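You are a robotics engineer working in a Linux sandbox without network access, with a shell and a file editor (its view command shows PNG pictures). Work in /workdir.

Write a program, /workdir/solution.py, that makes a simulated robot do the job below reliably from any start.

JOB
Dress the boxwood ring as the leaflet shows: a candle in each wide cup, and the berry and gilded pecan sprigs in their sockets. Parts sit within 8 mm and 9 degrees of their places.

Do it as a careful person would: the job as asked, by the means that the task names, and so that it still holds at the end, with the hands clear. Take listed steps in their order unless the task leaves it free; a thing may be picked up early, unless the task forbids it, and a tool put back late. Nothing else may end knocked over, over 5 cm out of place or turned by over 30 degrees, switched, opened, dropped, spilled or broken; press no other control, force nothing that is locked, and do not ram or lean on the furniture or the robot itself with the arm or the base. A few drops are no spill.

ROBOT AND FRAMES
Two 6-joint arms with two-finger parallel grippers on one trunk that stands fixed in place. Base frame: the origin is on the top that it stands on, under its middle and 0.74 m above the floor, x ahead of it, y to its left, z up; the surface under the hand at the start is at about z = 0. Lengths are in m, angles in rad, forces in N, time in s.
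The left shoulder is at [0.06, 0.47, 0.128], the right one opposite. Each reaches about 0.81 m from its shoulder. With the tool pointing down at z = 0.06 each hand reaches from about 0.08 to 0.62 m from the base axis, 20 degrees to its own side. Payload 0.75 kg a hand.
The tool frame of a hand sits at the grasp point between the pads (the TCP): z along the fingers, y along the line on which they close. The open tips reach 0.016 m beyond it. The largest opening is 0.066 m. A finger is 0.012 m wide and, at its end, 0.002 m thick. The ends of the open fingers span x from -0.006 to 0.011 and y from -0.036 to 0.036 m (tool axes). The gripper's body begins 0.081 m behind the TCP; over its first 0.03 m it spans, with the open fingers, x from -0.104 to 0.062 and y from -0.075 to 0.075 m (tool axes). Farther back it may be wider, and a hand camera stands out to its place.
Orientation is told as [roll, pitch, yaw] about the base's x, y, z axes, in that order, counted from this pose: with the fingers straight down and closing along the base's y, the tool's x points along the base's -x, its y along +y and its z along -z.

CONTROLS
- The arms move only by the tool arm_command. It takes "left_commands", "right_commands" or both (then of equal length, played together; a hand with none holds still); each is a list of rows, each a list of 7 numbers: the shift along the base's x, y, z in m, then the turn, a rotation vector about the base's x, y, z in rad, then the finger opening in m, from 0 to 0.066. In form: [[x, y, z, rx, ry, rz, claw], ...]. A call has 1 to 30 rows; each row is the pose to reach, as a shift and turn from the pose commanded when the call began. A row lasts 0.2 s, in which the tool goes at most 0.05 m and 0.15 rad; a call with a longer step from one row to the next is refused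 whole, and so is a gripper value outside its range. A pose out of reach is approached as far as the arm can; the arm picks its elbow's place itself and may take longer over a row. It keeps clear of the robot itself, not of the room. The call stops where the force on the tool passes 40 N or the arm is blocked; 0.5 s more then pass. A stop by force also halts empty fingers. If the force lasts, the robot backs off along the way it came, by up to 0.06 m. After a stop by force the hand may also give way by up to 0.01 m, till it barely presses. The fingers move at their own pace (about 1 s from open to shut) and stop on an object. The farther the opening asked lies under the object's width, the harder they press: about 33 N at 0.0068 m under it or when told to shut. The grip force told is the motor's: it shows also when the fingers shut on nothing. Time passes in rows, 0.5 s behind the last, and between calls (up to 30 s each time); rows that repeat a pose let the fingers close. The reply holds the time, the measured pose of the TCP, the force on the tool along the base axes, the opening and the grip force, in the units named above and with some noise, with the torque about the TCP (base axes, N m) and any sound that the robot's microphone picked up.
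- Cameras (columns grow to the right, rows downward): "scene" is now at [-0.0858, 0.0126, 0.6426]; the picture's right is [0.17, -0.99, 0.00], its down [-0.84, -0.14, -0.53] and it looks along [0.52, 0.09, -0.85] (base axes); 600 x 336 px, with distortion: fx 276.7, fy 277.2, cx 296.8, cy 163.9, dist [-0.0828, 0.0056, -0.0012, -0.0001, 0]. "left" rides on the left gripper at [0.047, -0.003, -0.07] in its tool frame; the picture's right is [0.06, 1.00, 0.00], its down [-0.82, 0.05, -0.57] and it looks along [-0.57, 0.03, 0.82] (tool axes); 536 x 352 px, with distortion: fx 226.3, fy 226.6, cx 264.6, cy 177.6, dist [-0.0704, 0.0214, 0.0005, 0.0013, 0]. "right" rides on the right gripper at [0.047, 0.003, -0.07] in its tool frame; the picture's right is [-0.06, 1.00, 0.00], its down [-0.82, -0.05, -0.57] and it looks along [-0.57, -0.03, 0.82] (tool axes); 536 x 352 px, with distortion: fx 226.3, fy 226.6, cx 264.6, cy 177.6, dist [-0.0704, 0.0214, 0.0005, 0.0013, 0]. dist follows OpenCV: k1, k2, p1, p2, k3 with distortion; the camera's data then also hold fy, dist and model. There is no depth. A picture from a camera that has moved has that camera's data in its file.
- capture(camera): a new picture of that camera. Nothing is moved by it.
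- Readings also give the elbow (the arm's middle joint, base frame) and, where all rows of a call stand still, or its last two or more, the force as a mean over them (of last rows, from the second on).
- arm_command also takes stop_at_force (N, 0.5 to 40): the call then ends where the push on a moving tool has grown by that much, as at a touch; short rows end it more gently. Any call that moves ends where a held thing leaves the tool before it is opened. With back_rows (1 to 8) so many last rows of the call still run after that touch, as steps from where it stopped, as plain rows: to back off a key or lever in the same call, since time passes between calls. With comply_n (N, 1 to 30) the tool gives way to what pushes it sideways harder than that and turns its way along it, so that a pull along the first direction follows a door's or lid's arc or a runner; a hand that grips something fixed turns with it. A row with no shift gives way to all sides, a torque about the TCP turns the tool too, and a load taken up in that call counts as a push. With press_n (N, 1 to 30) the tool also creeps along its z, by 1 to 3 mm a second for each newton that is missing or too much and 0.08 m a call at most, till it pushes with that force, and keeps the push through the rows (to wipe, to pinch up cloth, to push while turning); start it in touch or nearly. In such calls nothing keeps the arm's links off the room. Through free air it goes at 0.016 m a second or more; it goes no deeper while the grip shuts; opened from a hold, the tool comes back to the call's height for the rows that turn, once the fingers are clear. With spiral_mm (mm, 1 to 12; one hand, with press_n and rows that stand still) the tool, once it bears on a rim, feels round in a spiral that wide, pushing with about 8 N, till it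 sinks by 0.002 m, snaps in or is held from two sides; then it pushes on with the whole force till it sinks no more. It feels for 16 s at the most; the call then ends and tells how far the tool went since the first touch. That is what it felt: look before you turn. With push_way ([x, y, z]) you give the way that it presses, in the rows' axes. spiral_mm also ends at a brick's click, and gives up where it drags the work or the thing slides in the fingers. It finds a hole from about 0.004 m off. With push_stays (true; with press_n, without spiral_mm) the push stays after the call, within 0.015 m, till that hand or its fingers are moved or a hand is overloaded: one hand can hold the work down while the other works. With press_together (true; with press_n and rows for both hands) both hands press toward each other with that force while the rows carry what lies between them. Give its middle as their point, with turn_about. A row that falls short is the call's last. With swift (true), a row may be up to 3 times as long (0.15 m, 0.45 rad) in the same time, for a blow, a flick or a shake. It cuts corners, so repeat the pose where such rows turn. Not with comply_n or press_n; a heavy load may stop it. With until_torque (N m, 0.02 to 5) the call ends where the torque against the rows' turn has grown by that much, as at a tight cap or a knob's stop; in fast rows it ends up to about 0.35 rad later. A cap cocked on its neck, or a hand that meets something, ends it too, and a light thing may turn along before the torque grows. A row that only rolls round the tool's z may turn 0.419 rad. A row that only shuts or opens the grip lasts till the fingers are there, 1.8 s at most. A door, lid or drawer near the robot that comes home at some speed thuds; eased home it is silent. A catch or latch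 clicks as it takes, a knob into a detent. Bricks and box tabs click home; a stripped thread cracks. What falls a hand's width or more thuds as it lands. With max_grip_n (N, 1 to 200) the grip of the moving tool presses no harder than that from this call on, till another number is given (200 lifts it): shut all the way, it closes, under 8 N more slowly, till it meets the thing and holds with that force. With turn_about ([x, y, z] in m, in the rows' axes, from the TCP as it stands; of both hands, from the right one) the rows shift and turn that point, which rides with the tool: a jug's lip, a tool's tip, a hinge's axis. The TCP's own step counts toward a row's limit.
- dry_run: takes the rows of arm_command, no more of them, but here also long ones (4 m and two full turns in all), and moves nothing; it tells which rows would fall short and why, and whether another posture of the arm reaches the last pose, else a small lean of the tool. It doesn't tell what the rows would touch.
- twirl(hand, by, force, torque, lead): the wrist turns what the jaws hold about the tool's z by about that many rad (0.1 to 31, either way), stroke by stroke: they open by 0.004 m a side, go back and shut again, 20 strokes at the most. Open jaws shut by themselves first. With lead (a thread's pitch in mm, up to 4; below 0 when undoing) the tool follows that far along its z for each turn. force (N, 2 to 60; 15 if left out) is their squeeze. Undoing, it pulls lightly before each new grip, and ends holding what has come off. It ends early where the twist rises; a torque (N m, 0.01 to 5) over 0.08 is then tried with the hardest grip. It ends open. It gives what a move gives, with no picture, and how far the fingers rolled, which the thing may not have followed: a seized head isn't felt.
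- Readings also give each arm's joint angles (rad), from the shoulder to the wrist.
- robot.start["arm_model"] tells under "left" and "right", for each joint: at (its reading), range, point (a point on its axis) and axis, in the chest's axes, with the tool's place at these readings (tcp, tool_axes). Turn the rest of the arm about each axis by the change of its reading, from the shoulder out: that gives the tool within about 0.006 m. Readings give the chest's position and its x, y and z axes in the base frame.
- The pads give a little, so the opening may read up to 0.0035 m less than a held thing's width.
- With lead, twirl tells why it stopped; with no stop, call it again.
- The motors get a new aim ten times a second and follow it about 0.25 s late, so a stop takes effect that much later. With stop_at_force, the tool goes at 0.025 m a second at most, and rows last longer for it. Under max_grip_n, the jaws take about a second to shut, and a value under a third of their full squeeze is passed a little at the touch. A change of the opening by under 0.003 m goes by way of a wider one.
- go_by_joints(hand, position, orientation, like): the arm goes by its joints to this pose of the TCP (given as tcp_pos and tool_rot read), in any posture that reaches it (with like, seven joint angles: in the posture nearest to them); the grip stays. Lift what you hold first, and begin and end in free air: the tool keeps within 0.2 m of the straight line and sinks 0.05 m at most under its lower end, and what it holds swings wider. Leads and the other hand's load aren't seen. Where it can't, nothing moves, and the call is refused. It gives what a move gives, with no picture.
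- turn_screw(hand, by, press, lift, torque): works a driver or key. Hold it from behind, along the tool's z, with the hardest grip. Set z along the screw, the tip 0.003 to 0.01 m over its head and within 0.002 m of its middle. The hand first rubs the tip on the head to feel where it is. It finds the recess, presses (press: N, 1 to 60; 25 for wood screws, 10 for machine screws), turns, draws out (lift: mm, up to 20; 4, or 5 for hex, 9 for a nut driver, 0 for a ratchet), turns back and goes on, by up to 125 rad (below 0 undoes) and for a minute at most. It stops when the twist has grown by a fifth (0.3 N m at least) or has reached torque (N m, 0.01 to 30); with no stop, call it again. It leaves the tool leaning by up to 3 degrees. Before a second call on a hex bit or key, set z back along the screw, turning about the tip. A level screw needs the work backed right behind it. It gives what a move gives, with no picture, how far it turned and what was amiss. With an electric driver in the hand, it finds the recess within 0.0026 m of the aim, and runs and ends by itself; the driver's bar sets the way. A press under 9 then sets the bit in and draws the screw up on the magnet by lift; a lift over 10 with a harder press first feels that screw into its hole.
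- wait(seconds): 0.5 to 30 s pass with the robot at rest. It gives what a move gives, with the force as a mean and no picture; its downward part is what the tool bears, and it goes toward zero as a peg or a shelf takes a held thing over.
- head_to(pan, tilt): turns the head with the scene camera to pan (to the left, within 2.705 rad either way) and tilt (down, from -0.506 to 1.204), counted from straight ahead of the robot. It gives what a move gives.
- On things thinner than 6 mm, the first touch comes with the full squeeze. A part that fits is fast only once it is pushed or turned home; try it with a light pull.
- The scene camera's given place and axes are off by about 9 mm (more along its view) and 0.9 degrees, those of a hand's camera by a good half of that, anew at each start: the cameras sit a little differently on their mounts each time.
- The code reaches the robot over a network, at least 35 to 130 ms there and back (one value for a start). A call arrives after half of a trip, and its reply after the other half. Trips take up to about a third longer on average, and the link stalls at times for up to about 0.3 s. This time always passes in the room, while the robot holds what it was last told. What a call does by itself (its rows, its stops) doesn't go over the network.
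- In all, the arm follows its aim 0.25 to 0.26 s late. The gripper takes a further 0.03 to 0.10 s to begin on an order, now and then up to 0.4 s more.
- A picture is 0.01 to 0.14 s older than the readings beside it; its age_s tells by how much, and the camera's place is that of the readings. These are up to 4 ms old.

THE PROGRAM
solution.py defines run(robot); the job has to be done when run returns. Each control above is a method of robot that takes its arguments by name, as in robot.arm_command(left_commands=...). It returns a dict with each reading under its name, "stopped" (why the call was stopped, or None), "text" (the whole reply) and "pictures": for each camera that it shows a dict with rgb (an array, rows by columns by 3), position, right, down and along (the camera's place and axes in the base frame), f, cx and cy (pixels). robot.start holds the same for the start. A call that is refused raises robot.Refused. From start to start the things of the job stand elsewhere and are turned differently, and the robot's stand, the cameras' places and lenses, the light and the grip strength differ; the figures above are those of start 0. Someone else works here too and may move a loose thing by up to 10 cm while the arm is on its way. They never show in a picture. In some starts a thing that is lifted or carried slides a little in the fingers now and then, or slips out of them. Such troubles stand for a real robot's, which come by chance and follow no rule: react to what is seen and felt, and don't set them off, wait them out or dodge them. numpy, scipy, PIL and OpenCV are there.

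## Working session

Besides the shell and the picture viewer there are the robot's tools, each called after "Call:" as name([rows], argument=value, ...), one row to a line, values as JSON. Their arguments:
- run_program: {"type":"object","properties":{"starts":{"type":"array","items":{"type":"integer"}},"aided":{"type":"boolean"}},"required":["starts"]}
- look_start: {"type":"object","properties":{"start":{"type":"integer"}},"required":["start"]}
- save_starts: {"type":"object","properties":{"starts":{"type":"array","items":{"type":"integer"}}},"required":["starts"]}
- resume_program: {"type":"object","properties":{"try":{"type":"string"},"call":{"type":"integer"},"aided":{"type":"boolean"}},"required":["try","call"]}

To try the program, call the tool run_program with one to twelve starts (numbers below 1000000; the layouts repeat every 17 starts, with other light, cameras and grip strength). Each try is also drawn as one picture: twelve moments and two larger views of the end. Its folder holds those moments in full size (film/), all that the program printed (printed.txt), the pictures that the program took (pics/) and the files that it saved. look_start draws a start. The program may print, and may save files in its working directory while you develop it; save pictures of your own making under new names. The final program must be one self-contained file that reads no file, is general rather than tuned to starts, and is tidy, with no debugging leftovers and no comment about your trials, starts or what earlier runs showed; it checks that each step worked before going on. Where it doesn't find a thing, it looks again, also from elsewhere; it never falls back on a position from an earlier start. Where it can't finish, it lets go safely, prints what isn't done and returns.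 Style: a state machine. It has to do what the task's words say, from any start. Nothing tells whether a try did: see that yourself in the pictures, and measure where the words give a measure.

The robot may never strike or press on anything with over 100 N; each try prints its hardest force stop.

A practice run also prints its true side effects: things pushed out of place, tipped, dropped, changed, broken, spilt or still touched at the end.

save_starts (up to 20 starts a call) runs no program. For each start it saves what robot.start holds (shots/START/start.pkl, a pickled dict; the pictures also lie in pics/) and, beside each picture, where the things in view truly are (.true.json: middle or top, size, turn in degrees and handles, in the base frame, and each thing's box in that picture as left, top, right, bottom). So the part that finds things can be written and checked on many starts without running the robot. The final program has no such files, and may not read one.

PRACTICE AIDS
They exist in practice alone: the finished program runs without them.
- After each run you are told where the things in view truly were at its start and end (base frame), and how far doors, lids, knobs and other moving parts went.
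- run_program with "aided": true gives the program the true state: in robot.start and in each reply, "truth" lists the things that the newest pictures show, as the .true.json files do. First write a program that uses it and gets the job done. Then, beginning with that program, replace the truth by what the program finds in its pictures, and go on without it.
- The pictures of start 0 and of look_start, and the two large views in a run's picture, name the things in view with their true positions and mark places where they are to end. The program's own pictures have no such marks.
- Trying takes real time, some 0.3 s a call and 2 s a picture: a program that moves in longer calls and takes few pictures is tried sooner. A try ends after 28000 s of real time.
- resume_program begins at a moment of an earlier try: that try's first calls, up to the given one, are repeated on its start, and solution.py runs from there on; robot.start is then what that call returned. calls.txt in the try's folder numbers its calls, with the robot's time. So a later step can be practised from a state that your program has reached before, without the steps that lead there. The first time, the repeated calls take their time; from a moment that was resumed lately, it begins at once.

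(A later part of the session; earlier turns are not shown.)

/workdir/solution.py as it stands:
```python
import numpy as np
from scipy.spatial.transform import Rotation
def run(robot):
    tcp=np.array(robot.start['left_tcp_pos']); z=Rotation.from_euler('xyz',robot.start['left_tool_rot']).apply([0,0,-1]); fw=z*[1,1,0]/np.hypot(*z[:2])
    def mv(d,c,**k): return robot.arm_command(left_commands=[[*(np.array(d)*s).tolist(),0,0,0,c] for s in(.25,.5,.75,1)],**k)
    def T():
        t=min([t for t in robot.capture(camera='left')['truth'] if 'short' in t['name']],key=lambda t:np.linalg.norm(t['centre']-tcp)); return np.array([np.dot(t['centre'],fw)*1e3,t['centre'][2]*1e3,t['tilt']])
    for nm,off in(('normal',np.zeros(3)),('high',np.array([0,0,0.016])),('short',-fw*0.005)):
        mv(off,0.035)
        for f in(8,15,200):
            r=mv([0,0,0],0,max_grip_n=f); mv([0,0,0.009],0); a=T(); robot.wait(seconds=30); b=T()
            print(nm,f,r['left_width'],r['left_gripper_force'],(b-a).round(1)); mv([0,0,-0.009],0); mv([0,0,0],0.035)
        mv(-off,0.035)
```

```bash
cd /workdir/dev; ls . parts; wc -l parts/*; cat build.sh; cat parts/10_geometry.py parts/20_arm.py
```

```text
.:
ba.pkl
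ba0.py
ba1.py
ba2.py
base.py
build.sh
d2.py
data.py
ed.py
events.py
exp1.py
exp2.py
fing.py
fr.py
fr2.py
fr3.py
geo.py
heads.pkl
kin0.py
kin1.py
mk2.py
mkdata.py
notes.py
parts
parts_v0
plot.py
probe.py
probe2.py
probe3.py
probe_an.py
replay.py
res.py
ring0.py
ring1.py
ring2.py
ring3.py
ringobs.pkl
ringpose.pkl
sheet.py
show.py
t1.py
t10.py
t11.py
t12.py
t13.py
t14.py
t15.py
t16.py
t2.py
t3.py
t4.py
t5.py
t6.py
t7.py
t8.py
t9.py
views.pkl
wall.py
wrap.py
wrap2.py
zone.py

parts:
10_geometry.py
20_arm.py
30_ring.py
40_parts.py
45_seeing.py
47_survey.py
50_plan.py
60_job.py
  168 parts/10_geometry.py
  236 parts/20_arm.py
  157 parts/30_ring.py
   61 parts/40_parts.py
  164 parts/45_seeing.py
   87 parts/47_survey.py
  148 parts/50_plan.py
  338 parts/60_job.py
 1359 total
#!/bin/bash
cd /workdir/dev
if [ "$1" = final ]; then cat parts/*.py | grep -v -E '^\s*note\(|# DEV$' > ../solution.py; else cat parts/*.py $2 wrap2.py > ../solution.py; fi
python -m py_compile ../solution.py && wc -l ../solution.py
"""Dress the boxwood ring as its leaflet shows: berries, then pecans, then candles."""
import copy
import itertools
import re

import cv2
import numpy as np
from scipy import ndimage
from scipy.spatial.transform import Rotation

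# ---------------------------------------------------------------- geometry

UP, LEVEL = np.array([0.0, 0.0, 1.0]), np.eye(3)[:2]
FINGERS_DOWN = np.diag([-1.0, 1.0, -1.0])


def turn(vector):
    return cv2.Rodrigues(np.asarray(vector, float))[0]


def turn_vector(matrix):
    return Rotation.from_matrix(matrix).as_rotvec()


def frame(position=(0, 0, 0), axes=np.eye(3)):
    pose = np.eye(4)
    pose[:3, :3], pose[:3, 3] = axes, position
    return pose


def nudge(six):
    """The pose of a shift and a rotation vector."""
    return frame(six[:3], turn(six[3:]))


def inverse(pose):
    return frame(-pose[:3, :3].T @ pose[:3, 3], pose[:3, :3].T)


def carry(pose, points):
    return np.asarray(points) @ pose[:3, :3].T + pose[:3, 3]


def length(vectors):
    return np.linalg.norm(vectors, axis=-1)


def unit(vectors):
    return vectors / np.maximum(length(vectors), 1e-12)[..., None]


def heading(angles):
    """Level unit vectors at these angles from the base's x."""
    angles = np.asarray(angles, float)
    return np.stack([np.cos(angles), np.sin(angles), np.zeros_like(angles)], -1)


def bearing(vector):
    return np.arctan2(vector[1], vector[0])


def level_grid(xs, ys, height):
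    return np.stack(np.broadcast_arrays(xs[:, None], ys, height), -1)


def leaning(azimuth, lean):
    """Tool axes with the fingers swung from straight down toward an azimuth."""
    return turn(UP * azimuth) @ turn([0, -lean, 0]) @ FINGERS_DOWN


def poses_between(start, end, stride, angle):
    """Even steps along the straight way to a pose, none of them longer than the stride or the angle."""
    shift, spin = end[:3, 3] - start[:3, 3], turn_vector(end[:3, :3] @ start[:3, :3].T)
    shares = np.linspace(0, 1, int(max(length(shift) / stride, length(spin) / angle)) + 2)[1:]
    return [frame(start[:3, 3] + shift * share, turn(spin * share) @ start[:3, :3]) for share in shares]


def robust_fit(residuals, size, rounds=8):
    """Gauss-Newton from zero with a unit prior; gives the solution and its covariance."""
    z = np.zeros(size)
    for step in range(rounds):
        r = residuals(z)
        jacobian = np.column_stack([(residuals(z + d) - r) / 1e-4 for d in np.eye(size) * 1e-4])
        scale = max(2.0, 2.0 * np.median(np.abs(r)), 30.0 / 3 ** step)
        weighted = jacobian.T / (1 + (r / scale) ** 2)
        covariance = np.linalg.inv(np.eye(size) + weighted @ jacobian)
        change = covariance @ (z + weighted @ r)
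        z = z - change
        if step > 2 and np.abs(change).max() < 2e-3:
            break
    return z, covariance


class View:
    """A picture with its lens and the pose from which it was taken."""

    def __init__(self, picture):
        self.rgb = np.asarray(picture["rgb"], np.float32)
        axes = np.column_stack([picture["right"], picture["down"], picture["along"]])
        self.pose = frame(picture["position"], Rotation.from_matrix(axes).as_matrix())
        self.focal = np.array([picture["f"], picture.get("fy", picture["f"])])
        self.centre = np.array([picture["cx"], picture["cy"]])
        self.lens = np.array(picture.get("dist", np.zeros(5)), float)

    def seen_from(self, pose):
        view = copy.copy(self)
        view.pose = pose
        return view

    @property
    def eye(self):
        return self.pose[:3, 3]

    def distort(self, xy):
        k1, k2, p1, p2, k3 = self.lens
        x, y = xy[..., 0], xy[..., 1]
        r = np.minimum(x * x + y * y, 3.0)
        gain = 1 + r * (k1 + r * (k2 + r * k3))
        return np.stack([x * gain + 2 * p1 * x * y + p2 * (r + 2 * x * x),
                         y * gain + p1 * (r + 2 * y * y) + 2 * p2 * x * y], -1)

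    def project(self, points):
        local = (np.asarray(points) - self.eye) @ self.pose[:3, :3]
        flat = np.clip(local[..., :2] / np.maximum(local[..., 2:], 1e-4), -8, 8)
        return self.distort(flat) * self.focal + self.centre

    def rays(self, pixels):
        seen = (np.asarray(pixels, float) - self.centre) / self.focal
        flat = seen
        for _ in range(12):
            flat = flat + seen - self.distort(flat)
        return unit(np.concatenate([flat, np.ones_like(flat[..., :1])], -1)) @ self.pose[:3, :3].T

    def on_level(self, pixels, height):
        rays = self.rays(pixels)
        return self.eye + rays * ((height - self.eye[2]) / np.minimum(rays[..., 2:], -1e-3))

    def shows(self, pixels, margin=2):
        size = np.array(self.rgb.shape[1::-1])
        return ((pixels >= margin) & (pixels <= size - 1 - margin)).all(-1)


def sample(image, pixels):
    """The image at sub-pixel places of any array shape."""
    pixels = np.asarray(pixels, np.float32)
    flat = pixels.reshape(-1, 2)
    grid = np.concatenate([flat, np.zeros((-len(flat) % 512 or 512, 2), np.float32)]).reshape(-1, 512, 2)
    values = cv2.remap(image, grid, None, cv2.INTER_LINEAR, borderMode=cv2.BORDER_REPLICATE)
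    return values.reshape((-1,) + image.shape[2:])[:len(flat)].reshape(pixels.shape[:-1] + image.shape[2:])


def outline_normals(view, points, tangents):
    """Pixels of outline points and the picture's normals to the outline there."""
    pixels = view.project(points)
    along = unit(view.project(points + tangents * 1e-4) - pixels)
    return pixels, np.stack([-along[..., 1], along[..., 0]], -1)


def steepest_rise(image, pixels, normals, reach):
    """Where the image rises most along each normal, and by how much per pixel."""
    steps = np.arange(-reach, reach + 0.01, 0.2)
    profile = sample(image, pixels[:, None] + normals[:, None] * steps[:, None])
    slope = ndimage.gaussian_filter1d(profile, 3.5, axis=1, order=1) / 0.2
    best = slope.argmax(1)
    inner = (best > 2) & (best < len(steps) - 3)
    return pixels + normals * steps[best][:, None], slope.max(1) * inner


# ---------------------------------------------------------------- the arms

LINKS = np.array([(0, 0, 0), (0.05955, 0, 0.3), (0, 0, 0.2), (0, 0, 0.1), (0, 0, 0.1048), (0, 0, 0.095)])
JOINT_LOW = np.array([-3.0, -1.7, 0.3, -3.0, 0.16, -3.04])
JOINT_HIGH = np.array([3.0, 1.2, 3.0, 3.0, 2.17, 3.04])
OPEN = 0.066
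PLAY = np.radians([0.05, 0.05, 0.08, 0.35, 0.2, 0.25])


class Setback(Exception):
    """A step did not work out as it should."""


class Belief:
    """A joint Gaussian estimate of the calibration and of where things stand."""

    def __init__(self):
        self.mean, self.cov, self.slots = np.zeros(0), np.zeros((0, 0)), {}

    def __getitem__(self, name):
        return self.mean[self.slots[name]]

    def assume(self, name, value, spread):
        """Sets a quantity anew, unrelated to all others."""
        if name not in self.slots:
            self.slots[name] = np.arange(len(spread)) + len(self.mean)
            self.mean = np.pad(self.mean, (0, len(spread)))
            self.cov = np.pad(self.cov, (0, len(spread)))
        self.fade(name, 0.0, spread)
        self.mean[self.slots[name]] = value

    def loosen(self, name, spread):
        self.cov[self.slots[name], self.slots[name]] += np.square(spread)

    def fade(self, name, keep, spread):
        slot = self.slots[name]
        self.mean[slot] *= keep
        self.cov[slot, :] *= keep
        self.cov[:, slot] *= keep
        self.cov[slot, slot] += (1 - keep ** 2) * np.square(spread)

    def given(self, names, residuals):
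        """The belief after a measurement, stated as residuals that depend on the named slots."""
        slot = np.concatenate([self.slots[name] for name in names])
        root = np.linalg.cholesky(self.cov[np.ix_(slot, slot)] + 1e-14 * np.eye(len(slot)))
        gain = np.linalg.solve(root, self.cov[slot]).T
        after = copy.copy(self)

        def trial(z):
            after.mean = self.mean + gain @ z
            return residuals(after)

        z, spread = robust_fit(trial, len(slot))
        after.mean = self.mean + gain @ z
        after.cov = self.cov - gain @ (np.eye(len(slot)) - spread) @ gain.T
        return after, float(length(z))

    def adopt(self, other):
        self.mean, self.cov = other.mean, other.cov


class Arm:
    """One arm: its kinematics, its calibration and moves that allow for its joints' friction."""

    def __init__(self, robot, side, belief):
        self.robot, self.side, self.belief = robot, side, belief
        self.sign = -1 if side == "left" else 1
        self.shoulder = np.add(robot.start["arm_model"][side]["point"][1], robot.start["chest position"])
        self.axes = np.array([(0, 0, self.sign), (0, 1, 0), (0, 1, 0), (0, 0, self.sign), (0, 1, 0),
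                              (0, 0, self.sign)], float)
        self.slots = [side + " zeros", side + " play", side + " mount"]
        belief.assume(self.slots[0], 0, np.radians([1.3, 1.0, 1.2, 2.5, 2.5, 2.5]))
        belief.assume(self.slots[1], 0, PLAY)
        belief.assume(self.slots[2], 0, [0.004] * 3 + [0.007] * 3)
        self.q = np.zeros(6)
        self.read(robot.start)
        self.mount = inverse(self.told) @ View(robot.start["pictures"][side]).pose
        self.aim = self.forward(self.q - np.mean(self.friction_band(self.q), 0))
        self.claw = OPEN
        self.lag = np.zeros((2, 6))

    def read(self, reply):
        angles = reply[self.side + "_tool_rot"]
        self.told = frame(reply[self.side + "_tcp_pos"],
                          Rotation.from_euler("xyz", angles).as_matrix() @ FINGERS_DOWN)
        self.width = reply[self.side + "_width"]
        self.force = np.array(reply[self.side + "_ft_force"])
        coarse, fine = np.delete(reply[self.side + "_joint angles"], 2), self.backward(self.told)
        q = fine if fine is not None and np.abs(fine - coarse).max() < 0.05 else coarse
        self.belief.fade(self.slots[1], 0.97 * np.exp(-np.abs(q - self.q).sum() / 0.6), PLAY)
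        self.q = q

    def chain(self, q):
        """The places of the six joints and the pose of the tool."""
        place, axes, places = self.shoulder, np.eye(3), []
        for axis, link, angle in zip(self.axes, LINKS, q):
            places.append(place)
            axes = axes @ turn(axis * angle)
            place = place + axes @ link
        return np.array(places), frame(place, axes)

    def forward(self, q):
        return self.chain(q)[1]

    def backward(self, pose):
        """Joint angles (elbow up) for a pose of the tool, or None beyond the reach."""
        wrist = pose[:3, 3] - pose[:3, 2] * LINKS[4:, 2].sum() - self.shoulder
        upper, fore, span = length(LINKS[1]), LINKS[2:4, 2].sum(), length(wrist)
        if not 0.02 < span < upper + fore:
            return None
        crank, swing = np.arctan2(LINKS[1, 0], LINKS[1, 2]), np.arctan2(wrist[1], wrist[0])
        lift = (np.arctan2(length(wrist[:2]), wrist[2]) - crank
                - np.arccos((upper ** 2 + span ** 2 - fore ** 2) / (2 * upper * span)))
        bend = np.pi + crank - np.arccos((upper ** 2 + fore ** 2 - span ** 2) / (2 * upper * fore))
        m = (turn(UP * swing) @ turn([0, lift + bend, 0])).T @ pose[:3, :3]
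        return np.array([swing * self.sign, lift, bend, np.arctan2(m[1, 2], m[0, 2]) * self.sign,
                         np.arccos(np.clip(m[2, 2], -1, 1)), np.arctan2(m[2, 1], -m[2, 0]) * self.sign])

    def error(self, belief=None):
        """True joint angles less the told ones."""
        belief = belief or self.belief
        return belief[self.slots[0]] + belief[self.slots[1]]

    def tool(self, belief=None):
        """The true pose of the tool."""
        return self.forward(self.q + self.error(belief))

    def camera_in_tool(self, belief=None):
        error = (belief or self.belief)[self.slots[2]]
        return frame(self.mount[:3, 3] + error[:3], turn(error[3:]) @ self.mount[:3, :3])

    def camera(self, belief=None):
        return self.tool(belief) @ self.camera_in_tool(belief)

    def look(self):
        return View(self.robot.capture(camera=self.side)["pictures"][self.side]).seen_from(self.camera())

    def joints_for(self, pose, spare=0.0):
        """Told joint angles at which the tool truly has this pose, or None."""
        q = self.backward(pose)
        if q is None:
            return None
        q = q - self.error()
        return q if (q > JOINT_LOW + spare).all() and (q < JOINT_HIGH - spare).all() else None

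    def friction_band(self, q):
        """How far each joint rests beyond its aim after a move up, and after a move down."""
        places, pose = self.chain(q)
        out = heading(q[0] * self.sign)
        shoulder, elbow = (places[3] - places[1]) @ out, (places[5] - places[2]) @ out
        wrist = (pose[:3, 3] - places[4]) @ out
        middle = np.array([0, 0.9 + 54 * shoulder, 31 * elbow, 0, 50 * wrist - 1.5, 0])
        half = np.array([4, 2.3 + 29 * abs(shoulder), 2 + 20 * abs(elbow), 2.3, 2, 3.3])
        return np.array([middle - half, middle + half]) * 1e-3

    def rows_for(self, aims):
        """Poses as rows, with rotation vectors that run on smoothly past half a turn."""
        rows, last = [], np.zeros(3)
        for aim in aims:
            spin = turn_vector(aim[:3, :3] @ self.aim[:3, :3].T)
            last = min(spin, spin - 2 * np.pi * unit(spin), key=lambda each: length(each - last))
            rows.append([*(aim[:3, 3] - self.aim[:3, 3]).tolist(), *last.tolist(), self.claw])
        return {self.side + "_commands": rows}

    def play_rows(self, aims, **options):
        for first in range(0, len(aims), 30):
            batch = aims[first:first + 30]
            reply = self.robot.arm_command(**self.rows_for(batch), **options)
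            self.read(reply)
            self.aim = batch[-1]
            if reply["stopped"]:
                self.aim = self.told
                raise Setback(f"the {self.side} arm stopped: {reply['stopped']}")
            if "out of reach" in reply["text"] and length(self.told[:3, 3] - self.aim[:3, 3]) > 0.002:
                self.aim = self.forward(self.q - np.mean(self.friction_band(self.q), 0))
                return

    def leeway(self, start, end):
        """How far the controller would let the tool go on toward the arm's base, after a way between two poses."""
        inward = (self.shoulder - end[:3, 3]) * [1, 1, 0]
        if length(inward) > 0.2:
            return 0.02
        aims = [self.forward(q) for q in np.linspace(self.q, self.joints_for(start), 8)]
        aims.append(frame(0.02 * unit(inward)) @ self.forward(self.joints_for(end)))
        short = re.search(r"\(row (\d+):.*?short by ([\d.]+) m", self.robot.dry_run(**self.rows_for(aims))["text"])
        if not short:
            return 0.02
        return 0.02 - float(short[2]) if int(short[1]) == len(aims) else -0.005

    def follow(self, path, stride=0.04, **options):
        """Goes through joint angles, each joint's aim led by its friction; tells which way each went last."""
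        last, aims = self.q, [self.aim]
        for q in path:
            way = np.where(np.abs(q - last) > 0.001, np.sign(q - last), 0)
            start, end = self.forward(last), self.forward(q)
            count = max(length(end[:3, 3] - start[:3, 3]) / stride, np.abs(q - last).max() / (3.5 * stride))
            for between in np.linspace(last, q, int(count) + 2)[1:]:
                low, high = self.friction_band(between) + self.lag
                aim = self.forward(between - (low + high) / 2 - way * (low - high) / 2)
                aims += poses_between(aims[-1], aim, 0.045, 0.14)
            last = q
        self.play_rows(aims[1:], **options)
        return way

    def glide(self, pose, stride=0.015, **options):
        """Moves the tool along the straight way to a pose."""
        path = [self.joints_for(step) for step in poses_between(self.tool(), pose, 0.02, 0.1)]
        if path[-1] is None:
            raise Setback(f"a pose is beyond the {self.side} arm's reach")
        return self.follow([q for q in path if q is not None], stride, **options)

    def miss(self, pose, point=(0, 0, 0)):
        """How far a point of the tool is from where this pose has it."""
        return carry(self.tool(), point) - carry(pose, point)

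    def settle(self, pose, point=(0, 0, 0), tolerance=0.001):
        """Repeats the move to a pose, learning the joints' lag, till a point of the tool is near enough."""
        for _ in range(6):
            if length(self.miss(pose, point)) < tolerance:
                break
            goal = self.joints_for(pose)
            way = self.glide(pose)
            self.lag += (way == [[1], [-1]]) * 0.25 * np.clip(self.q - goal, -0.006, 0.006)
            self.lag = np.clip(self.lag, -0.02, 0.02)

    def reset_aim(self):
        """Gives the controller an absolute aim, from which the relative rows count again."""
        aim, angles = self.told, Rotation.from_matrix(self.told[:3, :3] @ FINGERS_DOWN).as_euler("xyz")
        self.read(self.robot.go_by_joints(hand=self.side, position=aim[:3, 3].tolist(), orientation=angles.tolist(),
                                          like=np.insert(self.q, 2, 0).tolist()))
        self.aim = aim

    def grip(self, width):
        self.claw = float(width)
        self.play_rows([self.aim] * 2)
```

```bash
cd /workdir/dev; cat parts/30_ring.py parts/40_parts.py
```

```text
# ---------------------------------------------------------------- seeing the fingers and the ring

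FINGER_OUTLINE = np.array([(0.0153, 0.0152, -0.0145), (0.0091, 0.0016, 0.0167), (0.009, 0.0, 0.0168),
                           (-0.0006, -0.0002, 0.0162), (-0.0141, 0.0036, -0.0195)])
SEAT_CIRCLE, RIM_HEIGHT, SEAT_DEPTH = 0.085, 0.046, 0.02
RIM_OUTER = np.array([0.0158, 0.0087, 0.0087] * 3)
RIM_INNER = np.array([0.0115, 0.004, 0.004] * 3)


def finger_outline(width):
    """Points on both fingertips' outlines with their tangents, in the tool frame."""
    counts = [14, 1, 6, 14]
    points = np.vstack([np.linspace(a, b, n + 2)[1:-1] for a, b, n in zip(FINGER_OUTLINE, FINGER_OUTLINE[1:], counts)])
    points, mirror = points + [0, width / 2, 0], np.array([1, -1, 1])
    tangents = unit(np.repeat(np.diff(FINGER_OUTLINE, axis=0), counts, 0))
    return np.vstack([points, points * mirror]), np.vstack([tangents, -tangents * mirror])


def measure_fingers(arm, view):
    """Finds how the hand's camera sits on its mount from the fingertips in its picture."""
    points, tangents = finger_outline(arm.width)
    grey = view.rgb.mean(2)
    grid = np.arange(-0.012, 0.0121, 0.0015)
    shifts = np.array(list(itertools.product(grid, grid, grid)))
    tips = points[:, 2] > 0
    pixels, normals = outline_normals(view.seen_from(arm.mount), points[tips] - shifts[:, None], tangents[tips])
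    shade = np.log(grey + 20)
    contrast = np.clip(sample(shade, pixels + 2 * normals) - sample(shade, pixels - 2 * normals), -1, 0.8)
    pose = frame(shifts[(contrast.mean(1) - 100 * length(shifts) ** 2).argmax()]) @ arm.mount
    for reach in (5, 3):
        pixels, normals = outline_normals(view.seen_from(pose), points, tangents)
        edges, slope = steepest_rise(grey, pixels, normals, reach)
        good = (slope > 12) & (sample(grey, edges - 3 * normals) < 85)
        if good[tips].mean() < 0.7:
            return False

        def residuals(belief):
            return ((view.seen_from(arm.camera_in_tool(belief)).project(points) - edges) * normals).sum(1)[good] / 0.6

        after, _ = arm.belief.given(arm.slots[2:], residuals)
        pose = arm.camera_in_tool(after)
    if np.percentile(np.abs(residuals(after)), 75) > 1.0:
        return False
    arm.belief.adopt(after)
    return True


def seats_of(ring):
    """The mouths of the nine seats, anticlockwise from a wide cup."""
    return np.array([ring[0], ring[1], RIM_HEIGHT]) + SEAT_CIRCLE * heading(ring[2] + np.arange(9) * np.radians(40))


def brass(rgb):
    """High on the brass rims, low on the foliage."""
    return np.clip(2 * rgb[..., 0] - rgb[..., 1], 0, 255)


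class RimMap:
    """How much each spot on the level of the rims looks like a wide or a narrow seat."""
    CELL = 0.00125

    def __init__(self, view, centre, reach):
        self.count = int((reach + SEAT_CIRCLE + 0.03) / self.CELL)
        self.centre = np.array(centre[:2])
        x, y = np.mgrid[-self.count:self.count + 1, -self.count:self.count + 1] * self.CELL
        pixels = view.project(np.stack([x + centre[0], y + centre[1], np.full_like(x, RIM_HEIGHT)], -1))
        grain = 0.7 * (np.indices(x.shape).sum(0) % 2)
        top = (np.sqrt(sample(brass(view.rgb), pixels) + 10) + grain).astype(np.float32)
        self.maps = []
        for outer, inner in zip(RIM_OUTER[:2], RIM_INNER[:2]):
            half = int((outer + 0.004) / self.CELL)
            radius = length(np.moveaxis(np.mgrid[-half:half + 1, -half:half + 1], 0, -1))
            pattern = np.clip(outer / self.CELL - radius + 0.5, 0, 1) * np.clip(radius - inner / self.CELL + 0.5, 0, 1)
            match = cv2.matchTemplate(top, pattern.astype(np.float32), cv2.TM_CCOEFF_NORMED)
            self.maps.append(np.pad(match, half) * view.shows(pixels))

    def cells(self, points):
        return np.round((points[..., :2] - self.centre) / self.CELL).astype(int) + self.count

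    def best_ring(self, yaws, reach, slack):
        """The ring's place and turn at which most seats have a match within the slack."""
        size, span = 2 * int(slack / self.CELL) + 1, int(reach / self.CELL)
        near = [cv2.GaussianBlur(cv2.dilate(np.clip(m - 0.4, 0, 1), np.ones((size, size))), (0, 0), size / 5)
                for m in self.maps]
        best = (-1, None)
        for yaw in yaws:
            votes = sum(near[min(seat % 3, 1)][i - span:i + span + 1, j - span:j + span + 1]
                        for seat, (i, j) in enumerate(self.cells(seats_of([*self.centre, yaw]))))
            if votes.max() > best[0]:
                cell = np.array(np.unravel_index(votes.argmax(), votes.shape)) - span
                best = (votes.max(), np.array([*(self.centre + cell * self.CELL), yaw]))
        return best[1]

    def mouths(self, ring, seats, slack):
        """The well matched mouths near the given seats of a ring."""
        found, span = {}, int(slack / self.CELL)
        for seat in seats:
            cell = self.cells(seats_of(ring)[seat])
            patch = self.maps[min(seat % 3, 1)][cell[0] - span:cell[0] + span + 1, cell[1] - span:cell[1] + span + 1]
            if patch.size and patch.max() > 0.58:
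                cell = cell + np.unravel_index(patch.argmax(), patch.shape) - span - self.count
                found[seat] = np.array([*(self.centre + cell * self.CELL), RIM_HEIGHT])
        return found


def find_mouth(view, ring, seat, reach):
    """Where a seat's rim shows near its expected place, and the share of it that does; it may be partly hidden."""
    steps = np.arange(-reach, reach, 0.0007)
    mouths = seats_of(ring)[seat] + level_grid(steps, steps, 0.0).reshape(-1, 3)
    spokes, image = heading(np.linspace(0, 2 * np.pi, 24, endpoint=False)), np.log(brass(view.rgb) + 30)
    pixels = [view.project(mouths[:, None] + spokes * radius) for radius in
              (RIM_INNER[seat] - 0.0012, RIM_INNER[seat] + 0.0012, RIM_OUTER[seat] - 0.0012, RIM_OUTER[seat] + 0.0012)]
    hole, inner, outer, around = (sample(image, circle) for circle in pixels)
    share = (ramp(np.minimum(inner - hole, outer - around), 0.05, 0.4) * view.shows(pixels[3], 0)).mean(1)
    share = ndimage.gaussian_filter(share.reshape(len(steps), -1), 0.8)
    return mouths[share.argmax()], share.max()


def rim_edges(view, mouths):
    """Pixels on the outer edges of these rims, and the seat of each."""
    spokes = heading(np.linspace(0, 2 * np.pi, 24, endpoint=False))
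    image, pixels, owners = brass(view.rgb), [], []
    for seat, mouth in mouths.items():
        guess, normals = outline_normals(view, mouth + spokes * RIM_OUTER[seat], np.cross(spokes, UP))
        reach = 1.2 + 0.002 * view.focal[0] / length(mouth - view.eye)
        edges, slope = steepest_rise(image, guess, normals, reach)
        good = (slope > max(8, 0.3 * np.median(slope))) & view.shows(edges, 3)
        if good.sum() >= 10:
            pixels += list(edges[good])
            owners += [seat] * good.sum()
    return np.array(pixels), np.array(owners, int)


def measure_ring(eye, view, mouths, least):
    """Refines the belief with the rims that a camera shows; tells which seats agreed."""
    pixels, owners = rim_edges(view, mouths)
    if len(set(owners)) < least:
        return []
    rays = view.seen_from(frame()).rays(pixels)

    def residuals(belief):
        camera = eye.camera(belief)
        ways = rays @ camera[:3, :3].T
        depth = (RIM_HEIGHT - camera[2, 3]) / ways[:, 2]
        spots = camera[:3, 3] + ways * depth[:, None] - seats_of(belief["ring"])[owners]
        error = (length(spots) - RIM_OUTER[owners]) / depth * view.focal[0]
        return (error - np.clip(np.median(error), -0.4, 0.4)) / 0.5

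    after, surprise = eye.belief.given(eye.slots + ["ring"], residuals)
    error = np.abs(residuals(after))
    agreed = [seat for seat in set(owners.tolist()) if np.median(error[owners == seat]) < 1.3]
    if len(agreed) < least or surprise > 7:
        return []
    eye.belief.adopt(after)
    return agreed


# ---------------------------------------------------------------- the parts

BERRY, PECAN, CANDLE = "berry sprig", "gilded pecan sprig", "candle"
ORDER, KIND_AT = (BERRY, PECAN, CANDLE), (CANDLE, BERRY, PECAN) * 3
STOCK, HELD, SEATED, LOOSE = "in its block", "in the hand", "in the ring", "loose"
BLOCK_TOP, BLOCK_FLOOR, RING_TOP = 0.026, 0.008, 0.026
LEAFLET_HALF, LEAFLET_TOP = 0.21, 0.265
GRIP_HEIGHT = {BERRY: 0.057, PECAN: 0.057, CANDLE: 0.07}
GIRTH = {BERRY: 0.042, PECAN: 0.042, CANDLE: 0.021}
GRIPS = {kind: [(0.52, 0), (0.64, 0), (0.42, 0), (0.76, 0), (0.58, 0)] for kind in ORDER}
GRIPS[CANDLE] += [(0.64, 0.018), (0.76, 0.018)]
PAD = np.array([0.003, 0.0, 0.005])


class Part:
    """A sprig or a candle: its lower end, the direction from there to its top, and that to one of its nuts."""

    def __init__(self, kind, foot, place, axis=UP, spoke=(0.3, 0.1, 1.0)):
        self.kind, self.foot, self.axis, self.place = kind, np.array(foot, float), np.array(axis, float), place
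        self.spoke = unit(np.cross(np.cross(axis, spoke), axis))

    def posed(self, foot, axis, spin=0.0):
        return Part(self.kind, foot, self.place, axis, turn(self.axis * spin) @ self.spoke)

    def at(self, height):
        return self.foot + self.axis * height

    @property
    def grip_point(self):
        return self.at(GRIP_HEIGHT[self.kind])

    def carried(self, pose):
        return Part(self.kind, carry(pose, self.foot), HELD, pose[:3, :3] @ self.axis, pose[:3, :3] @ self.spoke)

    def distance(self, points):
        low, high = (0.005, 0.088) if self.kind == CANDLE else (0.045, 0.06)
        return to_segments(points, self.at(low)[None], self.at(high)[None])[:, 0] - GIRTH[self.kind] / 2


def hold_of(kind, lean, higher):
    """A part in the tool's frame, as it is held by fingers that lean by this much against its axis."""
    axis = leaning(0, lean)[2]
    return Part(kind, PAD - axis * (GRIP_HEIGHT[kind] + higher), HELD, axis)


def tool_for(hold, part, azimuth):
    """The pose of the tool, pointing toward an azimuth, at which the held part stands as this one does."""
    axes = leaning(azimuth, np.arctan2(-hold.axis[0], -hold.axis[2]))
    pivot = np.cross(axes @ hold.axis, part.axis)
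    axes = turn(unit(pivot) * np.arctan2(length(pivot), axes @ hold.axis @ part.axis)) @ axes
    return frame(part.foot - axes @ hold.foot, axes)


def above(pose, height):
    return frame(UP * height) @ pose


def behind(pose, distance):
    return pose @ frame(-UP * distance)
```

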